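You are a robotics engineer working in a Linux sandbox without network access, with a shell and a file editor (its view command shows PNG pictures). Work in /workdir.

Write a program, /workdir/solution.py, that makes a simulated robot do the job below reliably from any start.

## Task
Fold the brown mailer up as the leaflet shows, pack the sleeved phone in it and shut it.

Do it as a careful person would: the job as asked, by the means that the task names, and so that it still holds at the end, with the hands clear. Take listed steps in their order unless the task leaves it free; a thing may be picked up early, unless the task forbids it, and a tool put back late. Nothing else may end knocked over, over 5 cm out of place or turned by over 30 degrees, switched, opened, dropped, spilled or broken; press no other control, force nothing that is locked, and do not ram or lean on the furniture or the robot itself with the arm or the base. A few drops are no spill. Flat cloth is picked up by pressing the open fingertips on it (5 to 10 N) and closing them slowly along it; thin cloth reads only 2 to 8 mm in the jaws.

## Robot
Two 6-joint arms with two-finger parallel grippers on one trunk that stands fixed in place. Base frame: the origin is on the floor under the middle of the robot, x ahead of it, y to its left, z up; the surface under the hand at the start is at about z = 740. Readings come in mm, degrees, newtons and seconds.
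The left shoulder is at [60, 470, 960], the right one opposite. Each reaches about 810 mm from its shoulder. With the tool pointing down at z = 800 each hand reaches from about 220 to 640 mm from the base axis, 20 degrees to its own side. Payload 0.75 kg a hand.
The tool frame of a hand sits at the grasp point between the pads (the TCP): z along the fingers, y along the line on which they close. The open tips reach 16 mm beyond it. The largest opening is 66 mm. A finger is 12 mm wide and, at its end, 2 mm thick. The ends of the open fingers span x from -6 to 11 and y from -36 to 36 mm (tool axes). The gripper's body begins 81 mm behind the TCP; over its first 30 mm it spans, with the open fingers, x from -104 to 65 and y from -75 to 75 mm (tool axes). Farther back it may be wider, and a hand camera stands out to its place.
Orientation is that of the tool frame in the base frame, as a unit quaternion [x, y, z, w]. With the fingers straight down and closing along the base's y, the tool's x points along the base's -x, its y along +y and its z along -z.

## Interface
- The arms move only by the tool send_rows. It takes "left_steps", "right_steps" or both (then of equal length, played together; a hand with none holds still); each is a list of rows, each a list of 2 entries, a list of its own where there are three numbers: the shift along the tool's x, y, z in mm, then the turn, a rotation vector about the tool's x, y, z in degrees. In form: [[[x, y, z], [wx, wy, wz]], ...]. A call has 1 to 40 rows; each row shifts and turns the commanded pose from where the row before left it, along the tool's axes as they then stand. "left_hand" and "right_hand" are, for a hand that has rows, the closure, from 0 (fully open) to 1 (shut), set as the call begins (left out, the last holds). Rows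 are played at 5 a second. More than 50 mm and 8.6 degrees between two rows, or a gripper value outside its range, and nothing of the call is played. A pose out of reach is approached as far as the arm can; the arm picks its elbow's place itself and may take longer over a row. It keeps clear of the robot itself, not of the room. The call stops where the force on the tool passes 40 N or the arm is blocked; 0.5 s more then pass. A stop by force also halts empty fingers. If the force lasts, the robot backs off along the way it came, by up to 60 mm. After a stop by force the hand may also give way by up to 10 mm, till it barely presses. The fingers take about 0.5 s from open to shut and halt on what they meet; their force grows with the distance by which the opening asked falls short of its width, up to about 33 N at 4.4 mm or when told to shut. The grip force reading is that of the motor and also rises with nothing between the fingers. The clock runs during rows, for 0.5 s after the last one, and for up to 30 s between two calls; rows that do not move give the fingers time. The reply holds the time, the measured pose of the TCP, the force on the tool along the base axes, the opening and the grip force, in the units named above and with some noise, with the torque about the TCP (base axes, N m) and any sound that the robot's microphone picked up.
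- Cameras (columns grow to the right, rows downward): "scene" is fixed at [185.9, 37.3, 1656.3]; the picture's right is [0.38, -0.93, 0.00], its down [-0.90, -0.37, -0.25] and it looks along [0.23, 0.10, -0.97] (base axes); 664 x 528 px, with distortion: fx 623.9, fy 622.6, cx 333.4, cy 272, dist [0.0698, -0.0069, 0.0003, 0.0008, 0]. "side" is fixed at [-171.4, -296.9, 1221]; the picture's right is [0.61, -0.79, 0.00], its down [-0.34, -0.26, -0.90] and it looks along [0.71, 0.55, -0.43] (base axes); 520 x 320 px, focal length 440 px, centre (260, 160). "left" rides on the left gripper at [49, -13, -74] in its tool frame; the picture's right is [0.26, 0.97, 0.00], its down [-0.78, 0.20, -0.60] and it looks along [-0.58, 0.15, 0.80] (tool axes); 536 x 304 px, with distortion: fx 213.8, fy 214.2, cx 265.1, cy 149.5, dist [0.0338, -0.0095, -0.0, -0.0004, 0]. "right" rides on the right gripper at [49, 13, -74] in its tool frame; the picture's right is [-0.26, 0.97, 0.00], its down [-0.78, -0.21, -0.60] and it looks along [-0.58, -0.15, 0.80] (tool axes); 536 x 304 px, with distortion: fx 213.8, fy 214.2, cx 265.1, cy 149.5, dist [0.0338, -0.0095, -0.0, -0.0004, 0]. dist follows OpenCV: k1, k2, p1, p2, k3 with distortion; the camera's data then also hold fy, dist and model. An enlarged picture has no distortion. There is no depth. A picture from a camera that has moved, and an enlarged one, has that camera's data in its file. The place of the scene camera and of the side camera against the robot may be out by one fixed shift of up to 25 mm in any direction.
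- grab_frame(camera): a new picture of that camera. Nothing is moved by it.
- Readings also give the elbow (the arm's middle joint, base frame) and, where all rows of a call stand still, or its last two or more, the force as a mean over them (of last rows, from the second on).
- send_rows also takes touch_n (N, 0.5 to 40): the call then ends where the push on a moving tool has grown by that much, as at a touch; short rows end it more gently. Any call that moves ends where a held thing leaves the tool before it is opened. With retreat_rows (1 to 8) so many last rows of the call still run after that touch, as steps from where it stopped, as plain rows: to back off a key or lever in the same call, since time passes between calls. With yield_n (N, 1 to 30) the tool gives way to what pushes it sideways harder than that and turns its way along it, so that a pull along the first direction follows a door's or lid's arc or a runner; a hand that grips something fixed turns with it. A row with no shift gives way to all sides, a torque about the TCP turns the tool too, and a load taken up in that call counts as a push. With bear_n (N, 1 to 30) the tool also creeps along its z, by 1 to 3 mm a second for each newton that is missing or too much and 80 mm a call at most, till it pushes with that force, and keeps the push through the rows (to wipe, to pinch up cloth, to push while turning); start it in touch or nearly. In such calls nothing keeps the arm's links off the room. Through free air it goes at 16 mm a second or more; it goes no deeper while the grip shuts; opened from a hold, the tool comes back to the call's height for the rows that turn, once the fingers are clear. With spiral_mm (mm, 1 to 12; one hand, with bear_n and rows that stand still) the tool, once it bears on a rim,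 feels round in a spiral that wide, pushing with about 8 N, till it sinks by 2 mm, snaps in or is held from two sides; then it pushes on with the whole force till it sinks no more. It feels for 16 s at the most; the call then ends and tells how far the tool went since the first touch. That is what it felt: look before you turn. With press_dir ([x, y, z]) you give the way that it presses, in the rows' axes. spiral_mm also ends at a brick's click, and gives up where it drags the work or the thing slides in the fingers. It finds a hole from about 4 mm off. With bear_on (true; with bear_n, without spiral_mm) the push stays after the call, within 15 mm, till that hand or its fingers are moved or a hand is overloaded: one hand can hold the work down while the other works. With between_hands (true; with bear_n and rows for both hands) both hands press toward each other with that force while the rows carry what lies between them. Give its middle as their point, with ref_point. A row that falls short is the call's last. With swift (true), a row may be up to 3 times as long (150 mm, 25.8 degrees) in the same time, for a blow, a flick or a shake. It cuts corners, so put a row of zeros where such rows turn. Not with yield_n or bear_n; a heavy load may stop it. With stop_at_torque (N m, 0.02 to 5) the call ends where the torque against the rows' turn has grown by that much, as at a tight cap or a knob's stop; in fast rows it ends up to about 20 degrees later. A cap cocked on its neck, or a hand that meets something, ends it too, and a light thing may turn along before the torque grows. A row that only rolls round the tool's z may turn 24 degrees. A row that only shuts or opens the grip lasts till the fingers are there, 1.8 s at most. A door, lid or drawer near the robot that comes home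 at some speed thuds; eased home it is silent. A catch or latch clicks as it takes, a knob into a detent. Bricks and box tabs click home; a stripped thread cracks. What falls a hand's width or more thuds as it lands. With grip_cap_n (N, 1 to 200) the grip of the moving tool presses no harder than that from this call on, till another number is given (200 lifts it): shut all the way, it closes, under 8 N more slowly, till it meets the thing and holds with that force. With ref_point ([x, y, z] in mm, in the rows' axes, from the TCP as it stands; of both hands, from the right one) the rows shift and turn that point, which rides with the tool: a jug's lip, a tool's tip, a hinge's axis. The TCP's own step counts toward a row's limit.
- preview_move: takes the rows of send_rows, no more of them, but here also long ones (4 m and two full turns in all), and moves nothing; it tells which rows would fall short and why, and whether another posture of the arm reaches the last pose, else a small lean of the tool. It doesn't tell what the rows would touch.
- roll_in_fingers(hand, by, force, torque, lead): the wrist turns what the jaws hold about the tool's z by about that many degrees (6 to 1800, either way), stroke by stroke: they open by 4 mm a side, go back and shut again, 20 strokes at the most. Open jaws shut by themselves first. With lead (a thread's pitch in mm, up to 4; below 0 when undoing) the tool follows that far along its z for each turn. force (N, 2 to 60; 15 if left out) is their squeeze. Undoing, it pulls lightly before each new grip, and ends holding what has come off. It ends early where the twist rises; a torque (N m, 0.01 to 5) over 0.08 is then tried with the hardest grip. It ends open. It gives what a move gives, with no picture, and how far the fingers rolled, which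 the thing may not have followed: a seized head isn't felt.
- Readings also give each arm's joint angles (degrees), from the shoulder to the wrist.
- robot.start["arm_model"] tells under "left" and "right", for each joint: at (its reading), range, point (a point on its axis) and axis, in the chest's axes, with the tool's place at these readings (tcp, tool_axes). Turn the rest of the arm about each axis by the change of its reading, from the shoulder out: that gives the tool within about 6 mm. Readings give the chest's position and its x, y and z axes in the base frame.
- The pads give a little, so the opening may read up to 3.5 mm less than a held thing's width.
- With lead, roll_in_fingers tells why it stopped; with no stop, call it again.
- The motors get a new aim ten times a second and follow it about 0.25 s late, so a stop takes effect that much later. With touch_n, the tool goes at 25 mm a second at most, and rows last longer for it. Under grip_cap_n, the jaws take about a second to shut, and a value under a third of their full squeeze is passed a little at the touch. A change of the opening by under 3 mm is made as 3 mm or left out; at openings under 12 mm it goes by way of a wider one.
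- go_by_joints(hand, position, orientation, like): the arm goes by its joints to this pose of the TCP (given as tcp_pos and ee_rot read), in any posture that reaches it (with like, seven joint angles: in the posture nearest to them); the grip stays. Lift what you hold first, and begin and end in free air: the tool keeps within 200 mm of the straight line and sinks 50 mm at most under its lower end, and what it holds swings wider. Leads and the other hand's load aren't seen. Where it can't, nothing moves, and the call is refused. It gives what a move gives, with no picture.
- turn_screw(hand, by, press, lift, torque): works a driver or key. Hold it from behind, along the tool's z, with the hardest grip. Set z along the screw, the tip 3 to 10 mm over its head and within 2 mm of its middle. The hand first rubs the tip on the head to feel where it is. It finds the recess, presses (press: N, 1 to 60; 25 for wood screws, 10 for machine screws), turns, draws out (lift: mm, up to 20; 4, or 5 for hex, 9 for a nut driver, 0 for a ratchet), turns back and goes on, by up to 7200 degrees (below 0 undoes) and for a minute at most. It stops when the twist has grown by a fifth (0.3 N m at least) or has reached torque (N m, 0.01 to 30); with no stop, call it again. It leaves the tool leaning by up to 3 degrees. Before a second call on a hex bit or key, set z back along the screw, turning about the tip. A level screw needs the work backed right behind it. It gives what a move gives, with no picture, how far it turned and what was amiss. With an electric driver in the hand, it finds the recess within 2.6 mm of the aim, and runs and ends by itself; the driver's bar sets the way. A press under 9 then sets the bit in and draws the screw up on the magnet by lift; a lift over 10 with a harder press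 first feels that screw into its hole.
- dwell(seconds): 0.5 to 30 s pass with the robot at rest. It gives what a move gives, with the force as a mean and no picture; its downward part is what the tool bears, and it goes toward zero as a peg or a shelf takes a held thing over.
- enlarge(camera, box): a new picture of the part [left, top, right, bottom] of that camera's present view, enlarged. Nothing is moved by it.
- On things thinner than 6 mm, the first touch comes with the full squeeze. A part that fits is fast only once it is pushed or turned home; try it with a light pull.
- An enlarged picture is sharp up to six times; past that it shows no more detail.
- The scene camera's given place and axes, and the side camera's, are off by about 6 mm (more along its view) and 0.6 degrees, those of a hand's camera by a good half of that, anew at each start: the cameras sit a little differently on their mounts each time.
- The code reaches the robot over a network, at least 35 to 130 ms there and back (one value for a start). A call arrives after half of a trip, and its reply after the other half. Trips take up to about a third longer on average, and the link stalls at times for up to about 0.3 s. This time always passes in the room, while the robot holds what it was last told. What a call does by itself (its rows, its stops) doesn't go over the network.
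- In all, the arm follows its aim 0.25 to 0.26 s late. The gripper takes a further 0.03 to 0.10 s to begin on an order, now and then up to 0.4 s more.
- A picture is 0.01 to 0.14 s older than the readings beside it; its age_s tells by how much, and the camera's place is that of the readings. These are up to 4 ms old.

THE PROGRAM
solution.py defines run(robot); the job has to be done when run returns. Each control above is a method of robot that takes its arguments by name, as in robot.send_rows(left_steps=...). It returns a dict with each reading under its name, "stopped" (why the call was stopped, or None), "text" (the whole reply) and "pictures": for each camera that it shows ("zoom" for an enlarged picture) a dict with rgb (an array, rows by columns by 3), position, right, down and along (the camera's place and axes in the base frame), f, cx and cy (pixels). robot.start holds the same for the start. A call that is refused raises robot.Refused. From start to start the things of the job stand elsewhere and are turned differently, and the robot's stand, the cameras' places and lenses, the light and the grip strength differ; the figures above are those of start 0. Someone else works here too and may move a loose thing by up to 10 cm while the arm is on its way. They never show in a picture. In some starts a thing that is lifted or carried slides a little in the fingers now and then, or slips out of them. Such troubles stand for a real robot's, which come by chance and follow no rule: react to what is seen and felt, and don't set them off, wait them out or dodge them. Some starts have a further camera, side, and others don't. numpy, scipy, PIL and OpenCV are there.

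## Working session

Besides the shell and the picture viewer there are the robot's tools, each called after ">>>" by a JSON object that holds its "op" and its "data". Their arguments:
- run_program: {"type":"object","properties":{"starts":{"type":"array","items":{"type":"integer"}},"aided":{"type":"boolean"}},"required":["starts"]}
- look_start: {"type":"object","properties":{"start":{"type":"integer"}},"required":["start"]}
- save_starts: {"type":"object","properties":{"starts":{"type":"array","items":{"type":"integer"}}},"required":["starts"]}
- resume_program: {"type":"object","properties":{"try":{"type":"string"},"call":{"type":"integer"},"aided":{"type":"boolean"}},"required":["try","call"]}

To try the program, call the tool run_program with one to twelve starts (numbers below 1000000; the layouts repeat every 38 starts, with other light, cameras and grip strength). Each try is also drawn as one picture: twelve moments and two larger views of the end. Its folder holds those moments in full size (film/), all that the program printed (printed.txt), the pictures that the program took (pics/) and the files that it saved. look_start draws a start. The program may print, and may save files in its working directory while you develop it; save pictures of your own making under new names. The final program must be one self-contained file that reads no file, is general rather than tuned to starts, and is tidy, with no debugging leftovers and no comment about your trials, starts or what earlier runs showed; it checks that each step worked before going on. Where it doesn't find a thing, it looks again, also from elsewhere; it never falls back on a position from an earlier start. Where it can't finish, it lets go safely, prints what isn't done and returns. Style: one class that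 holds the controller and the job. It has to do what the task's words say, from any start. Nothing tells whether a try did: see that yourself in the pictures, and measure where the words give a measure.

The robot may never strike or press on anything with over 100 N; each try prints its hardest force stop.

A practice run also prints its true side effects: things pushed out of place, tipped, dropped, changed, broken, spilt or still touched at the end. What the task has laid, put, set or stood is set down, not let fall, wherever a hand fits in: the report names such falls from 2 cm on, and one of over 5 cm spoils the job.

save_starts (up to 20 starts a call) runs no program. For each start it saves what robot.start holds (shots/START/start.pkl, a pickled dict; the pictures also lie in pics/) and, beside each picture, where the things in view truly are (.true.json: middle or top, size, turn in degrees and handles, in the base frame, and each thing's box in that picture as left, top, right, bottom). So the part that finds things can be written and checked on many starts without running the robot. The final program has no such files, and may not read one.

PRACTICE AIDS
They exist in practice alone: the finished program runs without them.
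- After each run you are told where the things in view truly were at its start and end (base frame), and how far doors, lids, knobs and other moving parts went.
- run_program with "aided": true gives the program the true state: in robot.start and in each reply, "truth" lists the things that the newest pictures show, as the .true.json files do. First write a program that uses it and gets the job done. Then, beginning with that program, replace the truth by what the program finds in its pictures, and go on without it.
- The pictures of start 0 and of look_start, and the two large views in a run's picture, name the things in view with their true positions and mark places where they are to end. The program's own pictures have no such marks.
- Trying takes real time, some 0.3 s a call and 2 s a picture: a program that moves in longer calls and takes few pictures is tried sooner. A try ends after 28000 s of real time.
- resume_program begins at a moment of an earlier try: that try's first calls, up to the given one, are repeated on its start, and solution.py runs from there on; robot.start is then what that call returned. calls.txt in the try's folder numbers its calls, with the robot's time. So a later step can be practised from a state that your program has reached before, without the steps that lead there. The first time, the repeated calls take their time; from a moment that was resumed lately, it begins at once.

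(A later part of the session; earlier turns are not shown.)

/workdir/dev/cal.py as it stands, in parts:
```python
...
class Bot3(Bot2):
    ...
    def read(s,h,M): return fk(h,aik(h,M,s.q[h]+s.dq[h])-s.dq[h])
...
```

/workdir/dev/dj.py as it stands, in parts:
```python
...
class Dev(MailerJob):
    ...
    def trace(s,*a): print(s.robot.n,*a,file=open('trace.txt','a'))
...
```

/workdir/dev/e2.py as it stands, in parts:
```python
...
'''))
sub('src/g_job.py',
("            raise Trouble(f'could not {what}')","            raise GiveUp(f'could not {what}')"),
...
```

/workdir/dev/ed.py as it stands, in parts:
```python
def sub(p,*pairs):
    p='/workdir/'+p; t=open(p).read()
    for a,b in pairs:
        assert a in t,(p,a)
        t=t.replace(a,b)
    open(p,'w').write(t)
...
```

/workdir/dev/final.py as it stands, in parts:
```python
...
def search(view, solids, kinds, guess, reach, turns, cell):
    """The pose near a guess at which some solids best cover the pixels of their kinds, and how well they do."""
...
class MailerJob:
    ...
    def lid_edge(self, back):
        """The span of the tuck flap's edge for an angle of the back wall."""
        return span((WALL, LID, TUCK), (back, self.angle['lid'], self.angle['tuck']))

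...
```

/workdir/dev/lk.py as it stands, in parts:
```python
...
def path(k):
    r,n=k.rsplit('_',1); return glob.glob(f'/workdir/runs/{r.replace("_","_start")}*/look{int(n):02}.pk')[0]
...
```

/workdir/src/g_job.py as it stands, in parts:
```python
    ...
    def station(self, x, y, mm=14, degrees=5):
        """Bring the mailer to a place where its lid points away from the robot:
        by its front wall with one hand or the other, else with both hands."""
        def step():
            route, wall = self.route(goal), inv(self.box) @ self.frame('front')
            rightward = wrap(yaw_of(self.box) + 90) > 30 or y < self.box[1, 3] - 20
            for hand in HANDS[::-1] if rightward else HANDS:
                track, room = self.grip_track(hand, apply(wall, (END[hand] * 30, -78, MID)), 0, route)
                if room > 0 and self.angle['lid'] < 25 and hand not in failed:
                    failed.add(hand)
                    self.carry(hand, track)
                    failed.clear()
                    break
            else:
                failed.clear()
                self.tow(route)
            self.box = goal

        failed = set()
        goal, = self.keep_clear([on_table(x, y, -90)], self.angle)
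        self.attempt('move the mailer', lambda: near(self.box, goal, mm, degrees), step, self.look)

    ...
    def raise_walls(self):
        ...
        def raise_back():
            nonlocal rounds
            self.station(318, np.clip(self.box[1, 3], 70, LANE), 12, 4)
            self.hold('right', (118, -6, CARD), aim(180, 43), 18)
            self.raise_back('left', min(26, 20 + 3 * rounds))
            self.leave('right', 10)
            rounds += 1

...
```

>>> {"op": "resume_program", "data": {"try": "121_start296", "call": 304, "aided": true}}

```text
start 296: the program ran to its end; ended at 1111 s after 286 calls; force stops 0; side effects: rb tray was pushed out of place; picture: runs/130_start296/film.png
truly, at the start (base frame, mm): brown mailer middle [432.0, 128.0, 741.0], turned -49.0 degrees; sleeved phone middle [473.0, -127.0, 756.0], turned -89.0 degrees; brown mailer inside top [435.0, 131.0, 743.0], turned -49.0 degrees; brown mailer left outer wall middle [357.0, 216.0, 741.0], turned to 0.0 degrees (shut 90.0, open 0.0); brown mailer left wall top middle [340.0, 236.0, 741.0], turned to 0.0 degrees (shut 90.0, open 0.0); blue parts tray middle [473.0, -127.0, 745.0], turned -89.0 degrees; brown mailer left inner wall middle [323.0, 255.0, 741.0], turned to 0.0 degrees (shut 90.0, open 0.0); brown mailer left back ear middle [416.0, 263.0, 741.0], turned to 0.0 degrees (shut 90.0, open 0.0); brown mailer left front ear middle [301.0, 165.0, 741.0], turned to -0.0 degrees (shut 90.0, open 0.0); brown mailer right front ear middle [449.0, -6.0, 741.0], turned to -0.0 degrees (shut 90.0, open 0.0); brown mailer back wall middle [490.0, 178.0, 741.0], turned to -0.0 degrees (shut 90.0, open 0.0); brown mailer front wall middle [374.0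, 79.0, 741.0], turned to 0.0 degrees (shut 90.0, open 0.0); brown mailer left lid wing middle [485.0, 302.0, 741.0], turned to 0.0 degrees (shut 90.0, open 0.0); brown mailer lid middle [547.0, 227.0, 741.0], turned to -0.0 degrees (shut 90.0, open 0.0); brown mailer right outer wall middle [508.0, 40.0, 741.0], turned to 0.0 degrees (shut 90.0, open 0.0); brown mailer right wall top middle [524.0, 21.0, 741.0], turned to 0.0 degrees (shut 90.0, open 0.0)
truly, at the end (base frame, mm): brown mailer middle [377.0, 15.0, 742.0], turned -90.0 degrees; sleeved phone middle [406.0, -290.0, 756.0], turned -89.0 degrees; brown mailer inside top [381.0, 15.0, 743.0], turned -90.0 degrees; blue parts tray middle [406.0, -290.0, 745.0], turned -89.0 degrees; brown mailer left inner wall middle [377.0, 182.0, 742.0], turned to -0.0 degrees (shut 90.0, open 0.0); brown mailer left front ear middle [342.0, 107.0, 766.0], turned to 86.2 degrees (shut 90.0, open 0.0); brown mailer left wall top middle [377.0, 157.0, 742.0], turned to 0.5 degrees (shut 90.0, open 0.0); brown mailer left lid wing middle [435.0, 113.0, 841.0], turned to 0.1 degrees (shut 90.0, open 0.0); brown mailer right inner wall middle [376.0, -152.0, 742.0], turned to 0.7 degrees (shut 90.0, open 0.0); brown mailer left outer wall middle [377.0, 131.0, 741.0], turned to -0.0 degrees (shut 90.0, open 0.0); brown mailer right wall top middle [376.0, -127.0, 742.0], turned to 0.3 degrees (shut 90.0, open 0.0); brown mailer right front ear middle [342.0, -76.0, 766.0], turned to 85.9 degrees (shut 90.0, open 0.0); brown mailer right lid wing middle [434.0, -83.0, 841.0], turned to 0.2 degrees (shut 90.0, open 0.0); brown mailer left back ear middle [408.0, 107.0, 764.0], turned to 85.9 degrees (shut 90.0, open 0.0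); brown mailer right outer wall middle [376.0, -101.0, 741.0], turned to -0.0 degrees (shut 90.0, open 0.0); brown mailer right back ear middle [408.0, -77.0, 764.0], turned to 84.4 degrees (shut 90.0, open 0.0)
truly, parts that move: brown mailer left outer wall turns from 90 (shut) to 0 (open) degrees: 0 at the start, -0.1 to 0.4 on the way, -0 at the end; brown mailer left wall top turns from 90 (shut) to 0 (open) degrees: 0 at the start, 0 to 0.5 on the way, 0.5 at the end; brown mailer left inner wall turns from 90 (shut) to 0 (open) degrees: 0 at the start, 0 to 0 on the way, -0 at the end; brown mailer left back ear turns from 90 (shut) to 0 (open) degrees: 0 at the start, -67.6 to 147.6 on the way, 85.9 at the end; brown mailer left front ear turns from 90 (shut) to 0 (open) degrees: -0 at the start, -50.6 to 145.1 on the way, 86.2 at the end; brown mailer right front ear turns from 90 (shut) to 0 (open) degrees: -0 at the start, -50.6 to 145.5 on the way, 85.9 at the end; brown mailer back wall turns from 90 (shut) to 0 (open) degrees: -0 at the start, -0.1 to 158.9 on the way, 87.6 at the end; brown mailer front wall turns from 90 (shut) to 0 (open) degrees: 0 at the start, 0 to 152 on the way, 81.7 at the end
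borne pt [-14.2  22.6  22.5] err [ -3.8  -6.9 -10. ] w 0.0 g 26.0 F [ 3.8  5.4 10.9] oF [-0.5 -0.6 18.3] {'back': 147.5, 'Rbe': -27.1, 'Rfe': -26.4, 'lid': 1.4, 'front': 89.4, 'Lbe': -27.1} [320.0, 71.0, 741.0] -89.0 0
held pt [-14.2  22.   21.9] err [ -3.7  -7.5 -10.6] w 0.0 g 26.3 F [ 2.  5. 12.] oF [ 0.6  0.7 16.7] {'back': 149.0, 'Rbe': -31.7, 'Lbe': -31.7} [319.0, 71.0, 741.0] -88.0 0
LOOK1 0.91 [314.  72.] -87.6 e[-0.1 -2.6] 0.1 back 90/89 Lbe -16/-15 Rbe -15
borne pt [-12.7  19.1  18.6] err [ -3.1 -10.3 -13.2] w 0.0 g 25.5 F [ 4.2  5.8 10.7] oF [ 0.2 -0.  16.8] {'back': 156.3, 'Rbe': -58.2, 'Lbe': -58.2, 'Lfe': -26.3} [314.0, 73.0, 741.0] -86.0 0
held pt [-13.4  17.   17.4] err [ -3.8 -12.4 -14.4] w 0.0 g 25.6 F [ 3.   5.4 12.5] oF [ 0.5  0.5 17.8] {'back': 158.9, 'Rbe': -67.6, 'lid': -3.7, 'Lbe': -67.6} [312.0, 73.0, 741.0] -86.0 0
LOOK2 0.96 [308.  74.] -85.1 e[-0.6 -2.8] 0.0 back 97/96 Lbe -37/-38 Rbe -38
STEP fold the right back ear 0
STEP move the mailer 0
still 3461
move the mailer: something was moved meanwhile
LOOK3 0.91 [354. 105.] -83.8 e[-0.8 -2.6] 0.0 
move the mailer: once more
STEP move the mailer 1
still 2819
move the mailer: something was moved meanwhile
LOOK4 0.90 [405.  84.] -85.6 e[-0.6 -2.4] -0.1 
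move the mailer: once more
STEP move the mailer 2
LOOK5 0.91 [392.  42.] -89.7 e[-0.1 -2.3] 0.0 back 91
move the mailer: once more
STEP move the mailer 3
LOOK6 0.88 [369.  17.] -89.7 e[-0.6 -3. ] -0.2 
LOOK7 0.89 [370.  15.] -89.6 e[-0.5 -3.2] -0.0 Rbe 86/84
STEP fold the right front ear 0
LOOK8 0.96 [372.  14.] -89.7 e[-0.9 -2.9] 0.1 front 83 Rfe 87/86
STEP fold the left back ear 0
LOOK9 0.97 [373.  15.] -89.9 e[-0.7 -2.9] -0.2 Lbe 86/86
STEP fold the left front ear 0
LOOK10 0.99 [374.  16.] -90.2 e[-0.8 -2.9] 0.0 Lfe 85/86
DUMP fold_ears 587
{'Linner': -0.0, 'Lfe': 86.2, 'Ltop': 0.5, 'Lwing': 0.1, 'Rinner': 0.7, 'Louter': -0.0, 'Rtop': 0.3, 'Rfe': 85.9, 'Rwing': 0.2, 'Lbe': 85.9, 'Router': -0.0, 'Rbe': 84.4}
```

```bash
cd /workdir/runs/130_start296; ls pics | grep png | head -30; cat trace.txt | sed -n '28,48p' | cut -c1-200; python3 - <<'EOF'
import cv2,glob,numpy as np
fs=sorted(glob.glob('pics/*scene.png'))
print(fs[:14])
EOF
```

```text
348_zoom.png
349_scene.png
354_scene.png
378_left.png
381_left.png
397_scene.png
398_zoom.png
399_zoom.png
402_scene.png
427_left.png
429_left.png
446_scene.png
447_zoom.png
448_zoom.png
451_scene.png
457_scene.png
458_zoom.png
459_zoom.png
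462_scene.png
468_scene.png
469_zoom.png
470_zoom.png
473_scene.png
494_scene.png
495_zoom.png
496_zoom.png
499_scene.png
508_scene.png
509_zoom.png
510_zoom.png
374 bend pt [ -8.9 -26.8  84.6] err [-0.1  0.1 -2.5] w 0.0 g 25.2 F [-3.4 -3.3  1.6] oF [ 0.1 -1.3 16.9] {}
375 bend pt [-9.9 -6.9 65.3] err [-0.7 -0.1 -2.1] w 0.0 g 25.8 F [-2.5 -2.9  2.7] oF [ 0.6 -0.6 17.5] {}
376 bend pt [-11.   14.4  47.2] err [-1.9  1.1 -1.9] w 0.0 g 25.8 F [-3.4 -3.2  3. ] oF [ 0.4 -0.3 17. ] {}
377 bend pt [-9.6 29.4 31.7] err [-1.1  0.9 -2. ] w 0.0 g 26.0 F [-3.6 -3.2  2.5] oF [ 0.2 -0.8 17.5] {}
388 off pt [-12.1  58.7 176.3] err [-2.1 -0.6  0.1] w 0.0 g 25.2 F [-5.3 -5.2 -0.8] oF [ 0.3 -1.  16.6] {}
400 STEP fold the right back ear 0
400 STEP move the mailer 0
411 STEP move the mailer 1
422 STEP move the mailer 2
435 dragged pt [-47.4 -34.6   6.6] err [-1.2  4.9  0.9] w 0.0 g 25.6 F [-10.4   0.9  17.7] oF [-4.2  6.4  6.3] {}
435 dragged pt [180.3 -54.9   6.3] err [ 3.1  1.6 -0.2] w 0.0 g 26.0 F [-4.2  6.4  6.3] oF [-10.4   0.9  17.7] {}
448 STEP move the mailer 3
453 gripped pt [ 32.1 -55.   22.8] err [ 2.1 -0.5 -2.5] w 2.1 g 17.4 F [-3.5  1.1  7.6] oF [ 1.2 -1.2  0.3] {}
474 bend pt [127.9  65.4  14.1] err [ 0.2 -3.9 -3.7] w 0.0 g 25.7 F [-2.4  7.2 -4. ] oF [-3.9 -2.3 21.2] {}
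475 bend pt [117.3  27.7  17.7] err [-0.5 -2.1 -1.6] w 0.0 g 25.7 F [-2.1  6.1 -4.4] oF [-3.7 -1.9 21.1] {}
476 bend pt [87.1 16.3 17.3] err [-0.2 -1.5 -1. ] w 0.0 g 26.3 F [ 4.7 -4.4  3.6] oF [-2.7 -2.3 20.5] {}
477 bend pt [62.7 29.9 17.4] err [ 1.   0.6 -0.6] w 0.0 g 25.7 F [ 4.7 -3.4  3.2] oF [-1.6 -2.4 19.2] {}
479 held pt [63.9 26.7 13.7] err [ 3.1 -0.9 -3.9] w 0.0 g 26.2 F [ 0.3 -0.7  0.8] oF [-2.1 -2.2 19.6] {}
481 off pt [139.2  20.8  47.1] err [ 0.1  1.1 -1.8] w 0.0 g 25.8 F [-3.4  4.7 -4.7] oF [-1.  -1.9 20. ] {}
494 DUMP fold_the_right_back_ear 494
494 STEP fold the right front ear 0
['pics/349_scene.png', 'pics/354_scene.png', 'pics/397_scene.png', 'pics/402_scene.png', 'pics/446_scene.png', 'pics/451_scene.png', 'pics/457_scene.png', 'pics/462_scene.png', 'pics/468_scene.png', 'pics/473_scene.png', 'pics/494_scene.png', 'pics/499_scene.png', 'pics/508_scene.png', 'pics/513_scene.png']
```

```bash
cd /workdir/runs/130_start296; python3 - <<'EOF'
import cv2,numpy as np
ims=[cv2.imread(f'pics/{n}_scene.png')[100:460,130:560] for n in (446,451,457,462,468,473)]
cv2.imwrite('/workdir/v.png',np.vstack([np.hstack(ims[:3]),np.hstack(ims[3:])]))
EOF
sed -n '446,470p' calls.txt | tr '\n' ';'
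```

```text
446 810.9 s grab_frame;447 811.1 s enlarge;448 811.2 s enlarge;449 820.9 s send_rows;450 822.5 s send_rows;451 822.5 s grab_frame;452 824.4 s send_rows;453 827.4 s send_rows;454 829.3 s send_rows;455 830.9 s send_rows;456 832.6 s send_rows;457 834.1 s send_rows;458 842.5 s send_rows;459 843.3 s go_by_joints;460 843.3 s grab_frame;461 843.5 s enlarge;462 843.6 s enlarge;463 847.2 s send_rows;464 849.2 s send_rows;465 849.2 s grab_frame;466 851.3 s send_rows;467 852.9 s send_rows;468 854.2 s send_rows;469 862.7 s send_rows;470 863.9 s send_rows;
```

View /workdir/v.png

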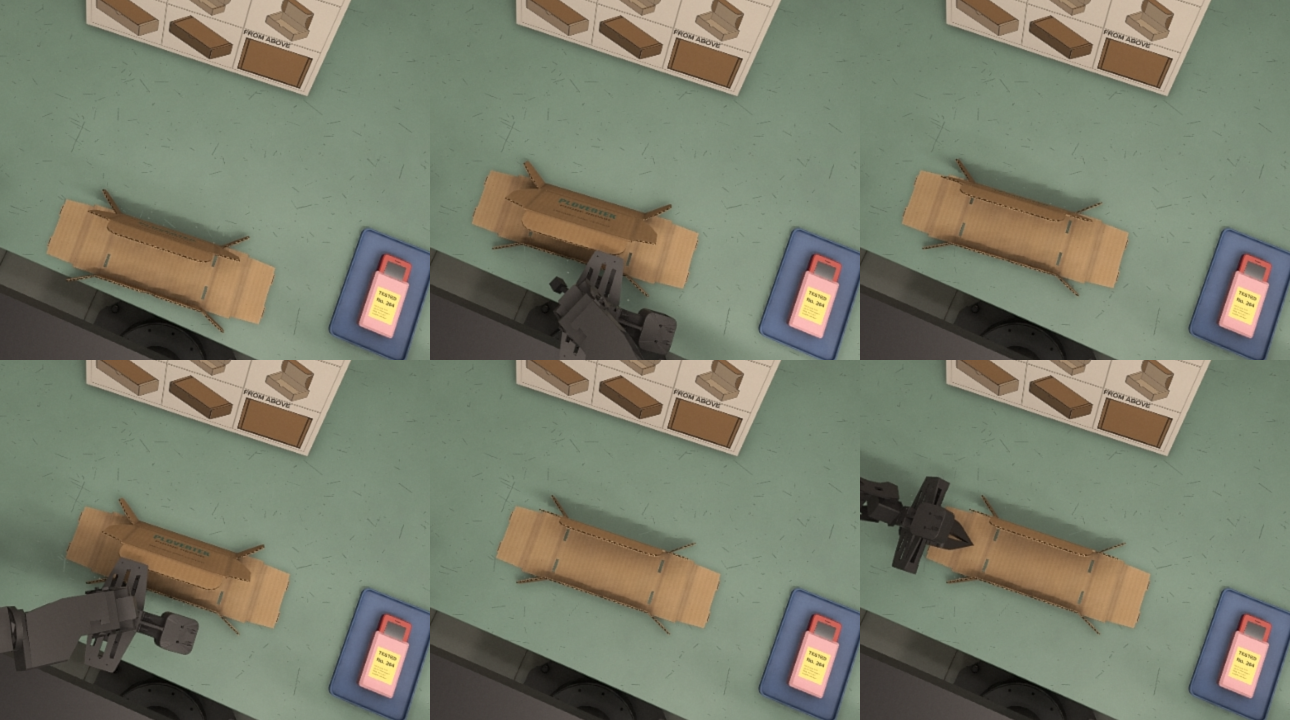

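```bash
cd /workdir; python3 - <<'EOF'
import glob,re,os
for d in sorted(glob.glob('runs/09[247]*')+glob.glob('runs/10[4568]*')+glob.glob('runs/112*')):
    try: T=open(d+'/trace.txt').read().split('\n'); O=open(d+'/out.txt').read()
    except: continue
    i=[k for k,l in enumerate(T) if 'STEP raise the back wall' in l]
    if not i: continue
    L=[l for l in T[i[0]:i[0]+40] if ' borne ' in l or ' held ' in l][:2]
    b=re.findall(r' back (\d+(?:/\d+)?)',O)
    print(os.path.basename(d),b[1:3],*[re.sub(r' +',' ',re.search(r'pt \[.*?\]',l)[0]+' '+re.search(r' F \[.*?\]',l)[0]) for l in L])
EOF
```

```text
092_start51 ['89', '83'] pt [-9.3 27. 28.1] F [ 3.2 8.8 12.4] pt [-10.2 22.1 23.8] F [ 2.7 6.5 11.3]
092_start52 ['90', '84'] pt [-10.3 26.2 28.1] F [-0.2 5.5 13.3] pt [-10.4 22.8 23.7] F [ 1.4 5.9 10.4]
092_start53 ['89', '83'] pt [-12. 27.8 27.2] F [ 1.6 4.6 12.5] pt [-12.4 24.4 23.9] F [ 0.8 5.4 11.3]
092_start54 ['89', '83'] pt [-11. 27.6 29.4] F [ 2.3 5.9 11.5] pt [-11.7 23.8 25.8] F [2.5 4.5 9.7]
094_start55 ['89', '83'] pt [-10.7 28.6 28.2] F [ 3.1 6.3 11.6] pt [-11.3 24.6 24.3] F [ 0.9 5.1 10.5]
094_start56 ['88', '84'] pt [-9.9 26.6 29.9] F [ 3.6 8.2 10.3] pt [-10.5 22. 25.9] F [3.5 6.2 9.3]
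094_start57 ['91', '85'] pt [-7.3 23.7 33. ] F [ 3.3 5.5 13.7] pt [-8.2 18.8 27.6] F [2. 4.3 9.7]
094_start58 ['87', '82'] pt [-12.6 28. 27.4] F [ 1.8 5.2 10.8] pt [-13.1 24.6 24.6] F [1.4 5. 9.1]
094_start59 ['88', '82'] pt [-10.8 28.3 27.2] F [ 1.6 4.6 11.5] pt [-11.2 25.2 24.4] F [3. 4.6 9.6]
094_start60 ['87/86', '82'] pt [-11.6 26.1 27.1] F [ 3.5 7.6 10.9] pt [-12.4 22. 24.1] F [4.8 5.6 9.5]
097_start67 ['91/89', '85'] pt [-8.3 22.1 33.5] F [ 2.7 5.9 12.6] pt [-9.1 17.3 28.2] F [ 2.9 4. 10.6]
097_start68 ['87/87', '82'] pt [-11. 27.5 27.6] F [ 3.6 6.5 11.3] pt [-12.2 23.4 24.5] F [4. 6. 9.4]
097_start69 ['87/86', '82'] pt [-12.4 27.4 28.2] F [4.7 6.7 9.5] pt [-13.6 23.3 25. ] F [3.4 6.5 9.6]
097_start70 ['88', '83'] pt [-10.7 26.7 28.4] F [ 4.9 9.4 10.8] pt [-11.1 22.6 24.9] F [3.6 4.6 9.3]
097_start71 ['87/86', '81'] pt [-12.2 27.4 27.3] F [ 1.2 7.5 11.1] pt [-13. 24.3 24.8] F [3.4 6.2 9.8]
097_start72 ['89/87', '83'] pt [-10.9 26.2 29.2] F [ 4.6 8.2 10.8] pt [-11.6 21.7 25.5] F [3.7 4.7 9.2]
097_start73 ['89/87', '83'] pt [-11.2 26.9 29.2] F [ 4. 5.8 10.6] pt [-12.3 22.8 25.7] F [3.7 5.1 9.4]
097_start74 ['86/86', '81'] pt [-11.5 26.1 27.4] F [ 3.3 5.6 10.2] pt [-11.8 23.2 24.5] F [3.1 4.2 9.4]
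097_start75 ['89/88', '83'] pt [-11. 27.2 28. ] F [ 3.5 6.9 11.3] pt [-11.5 23.1 24.8] F [ 3.8 6.3 10. ]
104_start76 ['87', '82'] pt [-12.4 27.9 28.2] F [ 1.8 4.8 11.6] pt [-12.4 24.4 25.3] F [2.4 5.1 9.2]
104_start77 ['89/88', '83'] pt [-10.4 27.4 27.6] F [ 1.6 5.2 11.9] pt [-10.7 24. 24.2] F [ 2.3 4.9 11.4]
104_start78 ['89/88', '84'] pt [-9. 28.7 29. ] F [ 5.1 8. 12. ] pt [-10.4 24.5 25.2] F [3.7 5.4 9.4]
104_start79 ['89/88', '83'] pt [-10.7 27.2 28. ] F [ 1.5 4.9 11. ] pt [-11.2 23.8 24.6] F [ 2.1 4.8 11.1]
104_start95 ['89/88', '83'] pt [-11.2 27.2 29. ] F [ 2. 5.3 12.5] pt [-11.6 23.4 25.1] F [3.4 4.2 9.8]
105_start80 ['88', '83'] pt [-12.6 27.6 28.4] F [ 4.2 6. 10.9] pt [-13.2 23.7 25.1] F [2.8 5.2 9.5]
105_start81 ['88', '82'] pt [-9.7 28.4 26.6] F [ 2.4 7.4 10.4] pt [-10.4 24.6 23.6] F [ 1.6 4.9 10. ]
105_start82 ['87', '81'] pt [-11.6 26.9 29.2] F [3.8 7. 9.6] pt [-12.5 23.6 26.7] F [2.6 5. 9. ]
105_start83 ['88/88', '83'] pt [-11. 26. 28.6] F [ 5.5 9.3 10.8] pt [-11.8 21. 24.8] F [ 2.7 5.3 10.2]
105_start84 ['89', '84'] pt [-11.1 28.8 27.5] F [ 1.1 7.7 13. ] pt [-11.4 24.7 23.9] F [ 2.8 5.6 10.1]
108_start153 ['88', '83'] pt [-12.2 27.8 27.2] F [ 1. 6.6 11.1] pt [-12.7 24.7 24.4] F [2.4 4.9 8.7]
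108_start161 ['88', '82'] pt [-12.2 27.1 28.8] F [ 2. 5.3 11.7] pt [-12.7 23.2 25.6] F [3.4 4.7 9.7]
108_start163 ['88', '83'] pt [-10.9 28.1 27.4] F [ 2.4 6.4 12.1] pt [-11.2 24.7 24.3] F [2.1 5.2 8.9]
108_start223 ['88', '82'] pt [-10.1 24.3 31.1] F [3.5 8.1 9.5] pt [-10.9 19.3 27.3] F [3.4 6.2 7.9]
```

```bash
cd /workdir/dev; cat > e3.py <<'EOF'
from ed import *
sub('src/g_job.py',
("min(26, 20 + 3 * rounds)","19 + rounds"),
("""        by its front wall with one hand or the other, else with both hands.\"\"\"
""","""        by its front wall with one hand or the other, if the lid leaves room for that, else with both hands.\"\"\"
"""),
("if room > 0 and self.angle['lid'] < 25 and hand not in failed:","if room > 0 and self.lid_edge(self.angle['back'])[0] < 27 and hand not in failed:"))
EOF
python3 e3.py; cd ..; for f in runs/10[4568]*/out.txt; do echo -n "$(basename $(dirname $f)): "; grep "tuck" $f | grep LOOK | grep -o "lid [-0-9/]*\|tuck [0-9/]*" | tr '\n' ' '; echo; done | head -24;  for f in runs/10[4568]*/trace.txt; do grep STEP $f | sed -n '/bend the left wing/,$p' | cut -d' ' -f3- | grep -B1 "move the" | grep -v "^--\|move the" | tr '\n' ';'; done; cd dev; python3 build.py; python3 t4.py 2 "[33]" 2>&1 | cut -c1-150 | head -30;  cp final.py final_old.py; cp rec.py ../solution.py; cat rec.py; cat rr.py
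```

```text
104_start109: 
104_start76: tuck 12/12 tuck 17/17 lid -3 tuck 12/10 lid -2 tuck 50/51 lid 91 tuck 84 
104_start77: tuck 17/17 
104_start78: tuck 17/17 tuck 11 lid -3 tuck 9 lid -1 tuck 47 lid 90 tuck 85 
104_start79: tuck 16/16 lid -3 tuck 11/12 lid -1 tuck 43/50 lid -1 tuck 44/51 tuck 45/56 lid -1 tuck 47/55 tuck 48/60 lid 40 tuck 62/66 lid 40/40 tuck 66/66 lid 92 tuck 85/88 
104_start95: tuck 16/17 tuck 11 lid -2 tuck 9 lid -0 tuck 49 lid 90 tuck 86 
105_start147: tuck  tuck  tuck  tuck  tuck  tuck  
105_start80: tuck 13/13 tuck 18/18 tuck 12 lid -2 tuck 10 lid 0 tuck 46 lid 90 tuck 85 
105_start81: tuck 0/0 tuck 9/9 lid -2 tuck 8 lid -0 tuck 46 lid 91 tuck 84 
105_start82: tuck 12/13 tuck 17/17 lid -3 tuck 11 lid -0 tuck 49 lid 90 tuck 85 
105_start83: tuck 16/16 tuck 14 lid -2 tuck 13 lid 1 tuck 47 lid 91 tuck 84 
105_start84: tuck 2/2 tuck 18/18 tuck 12 lid -3 tuck 11 lid 0 tuck 46 lid 95 tuck 85 
106_start117: tuck 16/16 
106_start119: tuck 9/10 
106_start120: tuck 12/12 
106_start122: tuck 12/13 
106_start133: tuck 13/13 
106_start185: tuck 11/11 
108_start153: tuck 11 lid -2 tuck 10 lid 0 tuck 46 lid 90 tuck 84 
108_start161: tuck 4 tuck 18 lid -4 tuck 10 lid -1 tuck 50 lid 90 tuck 85 
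108_start163: tuck 15 lid -3 tuck 12 lid 0 tuck 46 tuck 56 tuck 61 tuck 65 tuck 69 
108_start223: tuck 10 lid -2 tuck 11 lid 1 tuck 48 lid 91 tuck 85 
bend the tuck flap 0;bend the tuck flap 0;bend the tuck flap 0;bend the tuck flap 2;lower the lid 0;bend the tuck flap 0;bend the tuck flap 0;bend the tuck flap 0;bend the tuck flap 0;bend the tuck flap 0;bend the tuck flap 0;lower the lid 1;lower the lid 2;lower the lid 3;1904 lines; long: 0
lift the front wall              body 30 l: | tab 63 l: | slab 123 l: | leaf 74 l: | lee 17 l:j2 | hands 99 l: t 43
lift the tuck flap               body 30 l: | tab 62 l: | slab 90 l: | leaf 175 l: | lee 14 l:j5 | hands 99 l: t 42
raise the front wall             body 22 l:lid | tab 25 l: | slab 44 r: | leaf 127 r: | lee 4 r:j5 | hands 15 r: t 44
lift the back wall               body 14 r:front | tab 36 l: | slab 64 r: | leaf 152 r: | lee 11 r:j2 | hands 12 l: t 46
move the mailer                  body 0 r:Rwing | tab 108 r: | slab 27 r: | leaf 154 l: | lee 3 r:j2 | hands 94 r: t 12
raise the back wall              body 30 r: | tab 22 r: | slab 67 r: | leaf 21 l: | lee 15 r:j5 | hands 95 l: t 72
fold the right back ear          body 8 r:Rwing | tab 25 l: | slab 97 r: | leaf 81 r: | lee 13 r:j5 | hands 99 l: t 44
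fold the right front ear         body 4 r:Rwing | tab 25 l: | slab 44 r: | leaf 123 r: | lee 24 r:j3 | hands 99 l: t 40
fold the left back ear           body 8 l:Lwing | tab 25 r: | slab 89 l: | leaf 69 l: | lee 15 l:j5 | hands 99 r: t 43
fold the left front ear          body 4 l:Lwing | tab 25 r: | slab 42 l: | leaf 153 l: | lee 23 r:j5 | hands 99 r: t 40
lift the right side flap         body 0 r:Rwing | tab 63 r: | slab 65 r: | leaf 139 r: | lee 19 r:j2 | hands 99 r: t 43
raise the right side wall        body 0 l:lid | tab 33 r: | slab 46 r: | leaf 148 l: | lee 5 r:j6 | hands 46 r: t 61
latch the right side wall        body 3 r:Rwing | tab 25 l: | slab 35 r: | leaf 132 r: | lee 11 r:j5 | hands 99 l: t 56
press the right side wall home   body 22 r:Rwing | tab 45 r: | slab 98 r: | leaf 119 r: | lee 24 r:j3 | hands 99 r: t 11
lift the left side flap          body 0 l:Lwing | tab 63 l: | slab 65 l: | leaf 165 l: | lee 22 l:j5 | hands 99 l: t 42
raise the left side wall         body 0 l:Lwing | tab 33 l: | slab 50 l: | leaf 120 r: | lee 11 l:j6 | hands 46 l: t 62
latch the left side wall         body 1 l:Lwing | tab 70 r: | slab 36 l: | leaf 162 l: | lee 9 l:j5 | hands 91 l: t 56
press the left side wall home    body 22 l:Lwing | tab 45 l: | slab 99 l: | leaf 155 l: | lee 24 l:j3 | hands 99 l: t 11
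pack the phone                   body 3 r:lid | tab 98 r: | slab 82 r: | leaf 97 r: | lee 21 r:j2 | hands 99 r: t 29
bend the left wing               body 16 r:tuck | tab 108 l: | slab 103 l: | leaf 94 l: | lee 5 l:j6 | hands 62 l: t 46
bend the right wing              body 16 l:tuck | tab 108 r: | slab 125 l: | leaf 114 l: | lee 6 r:j6 | hands 62 r: t 46
bend the tuck flap               body 30 r: | tab 70 r: | slab 129 r: | leaf 142 r: | lee 24 r:j3 | hands 99 r: t 28
lower the lid                    body 14 r:tuck | tab 70 l: | slab 85 l: | leaf 111 r: | lee 19 l:j5 | hands 43 l: t 38
shut the lid                     body 8 l:lid | tab 71 l: | slab 47 r: | leaf 70 l: | lee 20 r:j5 | hands 14 r: t 21
slide the mailer aside           body 30 l: | tab 128 l: | slab 128 l: | leaf 98 l: | lee 22 l:j2 | hands 99 l: t 14
slide the tray back              body 30 r: | tab 83 r: | slab 98 r: | leaf 111 r: | lee 12 r:j5 | hands 99 r: t 15
import sys,pickle; sys.path.insert(0,'/workdir/dev')
import final_old
class Rec:
    def __init__(s,r): s.r=r; s.f=open('rec.pk','wb'); pickle.dump(r.start,s.f)
    def __getattr__(s,n):
        f=getattr(s.r,n)
        if not callable(f) or n=='Refused': return f
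        def g(**k):
            r=f(**k); pickle.dump((n,k,r if n in('grab_frame','enlarge') else {a:b for a,b in r.items() if a!='pictures'}),s.f); s.f.flush(); return r
        return g
def run(robot): final_old.run(Rec(robot))
"""replay a recorded unaided run through Dev: python3 rr.py 108_start163 ; writes out.txt, trace.txt and state dumps into the run dir"""
import sys,os; sys.path.insert(0,'/workdir/dev')
from dj import *
d=glob.glob('/workdir/runs/'+sys.argv[1]+'*')[0]; os.chdir(d)
for f in('trace.txt','log.txt'):
    if os.path.exists(f): os.remove(f)
class End(BaseException): pass
class Tape:
    class Refused(Exception): pass
    def __init__(s): s.f=open('rec.pk','rb'); s.start=pickle.load(s.f); s.i=0
    def __getattr__(s,n):
        def g(**k):
            try: m,kw,r=pickle.load(s.f)
            except EOFError: raise End
            s.i+=1
            if m!=n: print('DIVERGED',s.i,n,m,file=sys.__stdout__); raise End
            for a in k:
                x,y=k[a],kw.get(a)
                if a.endswith('steps') and y is not None: x,y=np.sum(x,0),np.sum(y,0)
                if y is None or (x!=y if isinstance(x,str) else not np.allclose(x,y,atol=.3)): s.__dict__.setdefault('diff',[]).append((s.i,a))
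            return r
        return g
class R(Dev):
    def dump(s,name='state',loud=True):
        pickle.dump({a:v for a,v in s.__dict__.items() if a not in('robot','reply','P','overview')}|{'ncall':s.robot.n},open(name+'.pkl','wb')); s.trace('DUMP',name,s.robot.n)
    def look(s,*c):
        super().look(*c); s.trace('LOOK',s.nlook); s.dump(f'l{s.nlook}')
tape=Tape(); tape.diff=[]
try: R(tape).main()
except End: pass
print(tape.i,'calls; differing',len(tape.diff),tape.diff[:6])
```

>>> {"op": "run_program", "data": {"starts": [305,306,307,308,309,310,311,312,313,314,334,340]}}

```text
start 305: the program ran to its end; ended at 2162 s after 1088 calls; force stops 0; side effects: none; picture: runs/131_start305/film.png
truly, at the start (base frame, mm): brown mailer middle [375.0, 266.0, 741.0], turned 7.0 degrees; sleeved phone middle [420.0, 38.0, 756.0], turned -155.0 degrees; brown mailer inside top [375.0, 270.0, 743.0], turned 7.0 degrees; blue parts tray middle [420.0, 38.0, 745.0], turned -155.0 degrees; brown mailer tuck flap middle [348.0, 487.0, 741.0], turned to -0.0 degrees (shut 90.0, open 0.0); brown mailer left front ear middle [273.0, 177.0, 741.0], turned to -0.0 degrees (shut 90.0, open 0.0); brown mailer lid middle [356.0, 416.0, 741.0], turned to -0.0 degrees (shut 90.0, open 0.0); brown mailer right lid wing middle [453.0, 430.0, 741.0], turned to 0.0 degrees (shut 90.0, open 0.0); brown mailer left lid wing middle [259.0, 406.0, 741.0], turned to 0.0 degrees (shut 90.0, open 0.0); brown mailer front wall middle [385.0, 190.0, 741.0], turned to 0.0 degrees (shut 90.0, open 0.0); brown mailer back wall middle [366.0, 342.0, 741.0], turned to -0.0 degrees (shut 90.0, open 0.0); brown mailer left outer wall middle [260.0, 251.0, 741.0],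 turned to 0.0 degrees (shut 90.0, open 0.0); brown mailer left wall top middle [235.0, 248.0, 741.0], turned to 0.0 degrees (shut 90.0, open 0.0); brown mailer left inner wall middle [209.0, 245.0, 741.0], turned to 0.0 degrees (shut 90.0, open 0.0); brown mailer right back ear middle [478.0, 354.0, 741.0], turned to 0.0 degrees (shut 90.0, open 0.0); brown mailer left back ear middle [254.0, 326.0, 741.0], turned to 0.0 degrees (shut 90.0, open 0.0)
truly, at the end (base frame, mm): brown mailer middle [370.0, 304.0, 741.0], turned -88.0 degrees; sleeved phone middle [377.0, 306.0, 755.0], turned 177.0 degrees; brown mailer inside top [374.0, 304.0, 743.0], turned -88.0 degrees; brown mailer front wall middle [315.0, 302.0, 764.0], turned to 89.3 degrees (shut 90.0, open 0.0); brown mailer tuck flap middle [318.0, 302.0, 763.0], turned to 87.9 degrees (shut 90.0, open 0.0); brown mailer lid middle [370.0, 304.0, 784.0], turned to 91.5 degrees (shut 90.0, open 0.0); brown mailer left wall top middle [366.0, 394.0, 786.0], turned to 93.4 degrees (shut 90.0, open 0.0); brown mailer left front ear middle [335.0, 393.0, 763.0], turned to 89.4 degrees (shut 90.0, open 0.0); brown mailer right wall top middle [373.0, 214.0, 786.0], turned to 94.6 degrees (shut 90.0, open 0.0); brown mailer right front ear middle [342.0, 213.0, 763.0], turned to 89.4 degrees (shut 90.0, open 0.0); brown mailer left lid wing middle [366.0, 385.0, 768.0], turned to 94.0 degrees (shut 90.0, open 0.0); brown mailer right lid wing middle [372.0, 223.0, 768.0], turned to 94.6 degrees (shut 90.0, open 0.0); brown mailer left inner wall middle [366.0, 391.0, 764.0], turned to 85.7 degrees (shut 90.0, open 0.0); brown mailer left outer wall middle [366.0, 398.0, 764.0], turned to 89.4 degrees (shut 90.0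, open 0.0); brown mailer right inner wall middle [373.0, 218.0, 764.0], turned to 84.5 degrees (shut 90.0, open 0.0); brown mailer right outer wall middle [373.0, 211.0, 764.0], turned to 89.4 degrees (shut 90.0, open 0.0)
truly, parts that move: brown mailer tuck flap turns from 90 (shut) to 0 (open) degrees: -0 at the start, -0 to 117.1 on the way, 87.9 at the end; brown mailer left front ear turns from 90 (shut) to 0 (open) degrees: -0 at the start, -26.7 to 151.8 on the way, 89.4 at the end; brown mailer lid turns from 90 (shut) to 0 (open) degrees: -0 at the start, -4.6 to 91.5 on the way, 91.5 at the end; brown mailer right lid wing turns from 90 (shut) to 0 (open) degrees: 0 at the start, 0 to 163.5 on the way, 94.6 at the end; brown mailer left lid wing turns from 90 (shut) to 0 (open) degrees: 0 at the start, 0 to 164.8 on the way, 94 at the end; brown mailer front wall turns from 90 (shut) to 0 (open) degrees: 0 at the start, 0 to 145.6 on the way, 89.3 at the end; brown mailer back wall turns from 90 (shut) to 0 (open) degrees: -0 at the start, -0 to 150.6 on the way, 91 at the end; brown mailer left outer wall turns from 90 (shut) to 0 (open) degrees: 0 at the start, -0.3 to 90.6 on the way, 89.4 at the end
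lay the blank ready: once more
lift the right side flap: once more
The phone is packed and the mailer is shut.

start 306: the program ran to its end; ended at 2026 s after 990 calls; force stops 0; side effects: none; picture: runs/131_start306/film.png
truly, at the start (base frame, mm): brown mailer middle [366.0, 69.0, 741.0], turned -28.0 degrees; sleeved phone middle [344.0, -152.0, 756.0], turned -124.0 degrees; brown mailer inside top [367.0, 72.0, 743.0], turned -28.0 degrees; blue parts tray middle [344.0, -152.0, 745.0], turned -124.0 degrees; brown mailer front wall middle [330.0, 1.0, 741.0], turned to 0.0 degrees (shut 90.0, open 0.0); brown mailer right front ear middle [430.0, -51.0, 741.0], turned to -0.0 degrees (shut 90.0, open 0.0); brown mailer left lid wing middle [351.0, 250.0, 741.0], turned to 0.0 degrees (shut 90.0, open 0.0); brown mailer left back ear middle [301.0, 188.0, 741.0], turned to 0.0 degrees (shut 90.0, open 0.0); brown mailer lid middle [436.0, 203.0, 741.0], turned to -0.0 degrees (shut 90.0, open 0.0); brown mailer back wall middle [401.0, 136.0, 741.0], turned to -0.0 degrees (shut 90.0, open 0.0); brown mailer right outer wall middle [468.0, 14.0, 741.0], turned to 0.0 degrees (shut 90.0, open 0.0); brown mailer tuck flap middle [470.0, 265.0, 741.0], turned to -0.0 degrees (shut 90.0, open 0.0); brown mailer right wall top middle [491.0, 2.0, 741.0], turned to 0.0 degrees (shut 90.0, open 0.0); brown mailer left front ear middle [230.0, 55.0, 741.0], turned to -0.0 degrees (shut 90.0, open 0.0); brown mailer left outer wall middle [263.0, 123.0, 741.0], turned to 0.0 degrees (shut 90.0, open 0.0); brown mailer right inner wall middle [513.0, -10.0, 741.0], turned to 0.0 degrees (shut 90.0, open 0.0)
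truly, at the end (base frame, mm): brown mailer middle [365.0, 114.0, 741.0], turned -90.0 degrees; sleeved phone middle [370.0, 115.0, 755.0], turned 178.0 degrees; brown mailer inside top [369.0, 114.0, 743.0], turned -90.0 degrees; brown mailer left wall top middle [365.0, 204.0, 786.0], turned to 93.7 degrees (shut 90.0, open 0.0); brown mailer left front ear middle [334.0, 204.0, 763.0], turned to 89.4 degrees (shut 90.0, open 0.0); brown mailer left outer wall middle [365.0, 208.0, 764.0], turned to 89.4 degrees (shut 90.0, open 0.0); brown mailer left lid wing middle [365.0, 196.0, 768.0], turned to 88.5 degrees (shut 90.0, open 0.0); brown mailer left inner wall middle [365.0, 200.0, 764.0], turned to 85.4 degrees (shut 90.0, open 0.0); brown mailer left back ear middle [396.0, 204.0, 762.0], turned to 89.5 degrees (shut 90.0, open 0.0); brown mailer front wall middle [311.0, 114.0, 764.0], turned to 89.3 degrees (shut 90.0, open 0.0); brown mailer tuck flap middle [314.0, 114.0, 763.0], turned to 88.0 degrees (shut 90.0, open 0.0); brown mailer lid middle [366.0, 114.0, 784.0], turned to 91.4 degrees (shut 90.0, open 0.0); blue parts tray middle [347.0, -151.0, 745.0], turned -125.0 degrees; brown mailer back wall middle [419.0, 114.0, 764.0], turned to 91.1 degrees (shut 90.0, open 0.0); brown mailer right wall top middle [365.0, 24.0, 786.0], turned to 93.4 degrees (shut 90.0, open 0.0); brown mailer right lid wing middle [365.0, 34.0, 768.0], turned to 95.3 degrees (shut 90.0, open 0.0)
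truly, parts that move: brown mailer front wall turns from 90 (shut) to 0 (open) degrees: 0 at the start, -0.3 to 146.4 on the way, 89.3 at the end; brown mailer right front ear turns from 90 (shut) to 0 (open) degrees: -0 at the start, -27.9 to 149.7 on the way, 89.4 at the end; brown mailer left lid wing turns from 90 (shut) to 0 (open) degrees: 0 at the start, 0 to 158.7 on the way, 88.5 at the end; brown mailer left back ear turns from 90 (shut) to 0 (open) degrees: 0 at the start, -39.4 to 145.7 on the way, 89.5 at the end; brown mailer lid turns from 90 (shut) to 0 (open) degrees: -0 at the start, -3 to 91.4 on the way, 91.4 at the end; brown mailer back wall turns from 90 (shut) to 0 (open) degrees: -0 at the start, -0.1 to 150.9 on the way, 91.1 at the end; brown mailer right outer wall turns from 90 (shut) to 0 (open) degrees: 0 at the start, -0.3 to 90.6 on the way, 89.4 at the end; brown mailer tuck flap turns from 90 (shut) to 0 (open) degrees: -0 at the start, -0.1 to 112.5 on the way, 88 at the end
The phone is packed and the mailer is shut.

start 307: the program ran to its end; ended at 2085 s after 1066 calls; force stops 0; side effects: none; picture: runs/131_start307/film.png
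truly, at the start (base frame, mm): brown mailer middle [461.0, 198.0, 741.0], turned -8.0 degrees; sleeved phone middle [462.0, -77.0, 756.0], turned 25.0 degrees; brown mailer inside top [462.0, 202.0, 743.0], turned -8.0 degrees; brown mailer left back ear middle [359.0, 289.0, 741.0], turned to 0.0 degrees (shut 90.0, open 0.0); brown mailer back wall middle [472.0, 274.0, 741.0], turned to -0.0 degrees (shut 90.0, open 0.0); brown mailer left lid wing middle [385.0, 364.0, 741.0], turned to 0.0 degrees (shut 90.0, open 0.0); brown mailer left outer wall middle [346.0, 215.0, 741.0], turned to 0.0 degrees (shut 90.0, open 0.0); brown mailer lid middle [482.0, 348.0, 741.0], turned to -0.0 degrees (shut 90.0, open 0.0); brown mailer left wall top middle [321.0, 218.0, 741.0], turned to 0.0 degrees (shut 90.0, open 0.0); brown mailer left inner wall middle [295.0, 222.0, 741.0], turned to 0.0 degrees (shut 90.0, open 0.0); brown mailer left front ear middle [339.0, 140.0, 741.0], turned to -0.0 degrees (shut 90.0, open 0.0); brown mailer tuck flap middle [492.0, 419.0, 741.0], turned to -0.0 degrees (shut 90.0, open 0.0); brown mailer front wall middle [450.0, 123.0, 741.0], turned to 0.0 degrees (shut 90.0, open 0.0); brown mailer right back ear middle [583.0, 257.0, 741.0], turned to 0.0 degrees (shut 90.0, open 0.0); brown mailer right lid wing middle [579.0, 337.0, 741.0], turned to 0.0 degrees (shut 90.0, open 0.0); brown mailer right outer wall middle [576.0, 182.0, 741.0], turned to 0.0 degrees (shut 90.0, open 0.0)
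truly, at the end (base frame, mm): brown mailer middle [377.0, 194.0, 741.0], turned -89.0 degrees; sleeved phone middle [383.0, 189.0, 755.0], turned 0.0 degrees; brown mailer inside top [381.0, 194.0, 743.0], turned -89.0 degrees; brown mailer left wall top middle [375.0, 284.0, 786.0], turned to 93.6 degrees (shut 90.0, open 0.0); brown mailer left front ear middle [344.0, 283.0, 763.0], turned to 89.4 degrees (shut 90.0, open 0.0); brown mailer left lid wing middle [374.0, 274.0, 768.0], turned to 95.9 degrees (shut 90.0, open 0.0); brown mailer left outer wall middle [375.0, 287.0, 764.0], turned to 89.4 degrees (shut 90.0, open 0.0); brown mailer left inner wall middle [375.0, 280.0, 764.0], turned to 85.5 degrees (shut 90.0, open 0.0); brown mailer front wall middle [322.0, 192.0, 764.0], turned to 89.3 degrees (shut 90.0, open 0.0); brown mailer tuck flap middle [325.0, 192.0, 763.0], turned to 88.2 degrees (shut 90.0, open 0.0); brown mailer lid middle [377.0, 194.0, 784.0], turned to 91.2 degrees (shut 90.0, open 0.0); brown mailer left back ear middle [405.0, 284.0, 762.0], turned to 89.5 degrees (shut 90.0, open 0.0); brown mailer back wall middle [430.0, 195.0, 764.0], turned to 91.3 degrees (shut 90.0, open 0.0); brown mailer right wall top middle [379.0, 103.0, 786.0], turned to 93.8 degrees (shut 90.0, open 0.0); brown mailer right front ear middle [348.0, 103.0, 763.0], turned to 89.4 degrees (shut 90.0, open 0.0); brown mailer right lid wing middle [378.0, 112.0, 768.0], turned to 93.3 degrees (shut 90.0, open 0.0)
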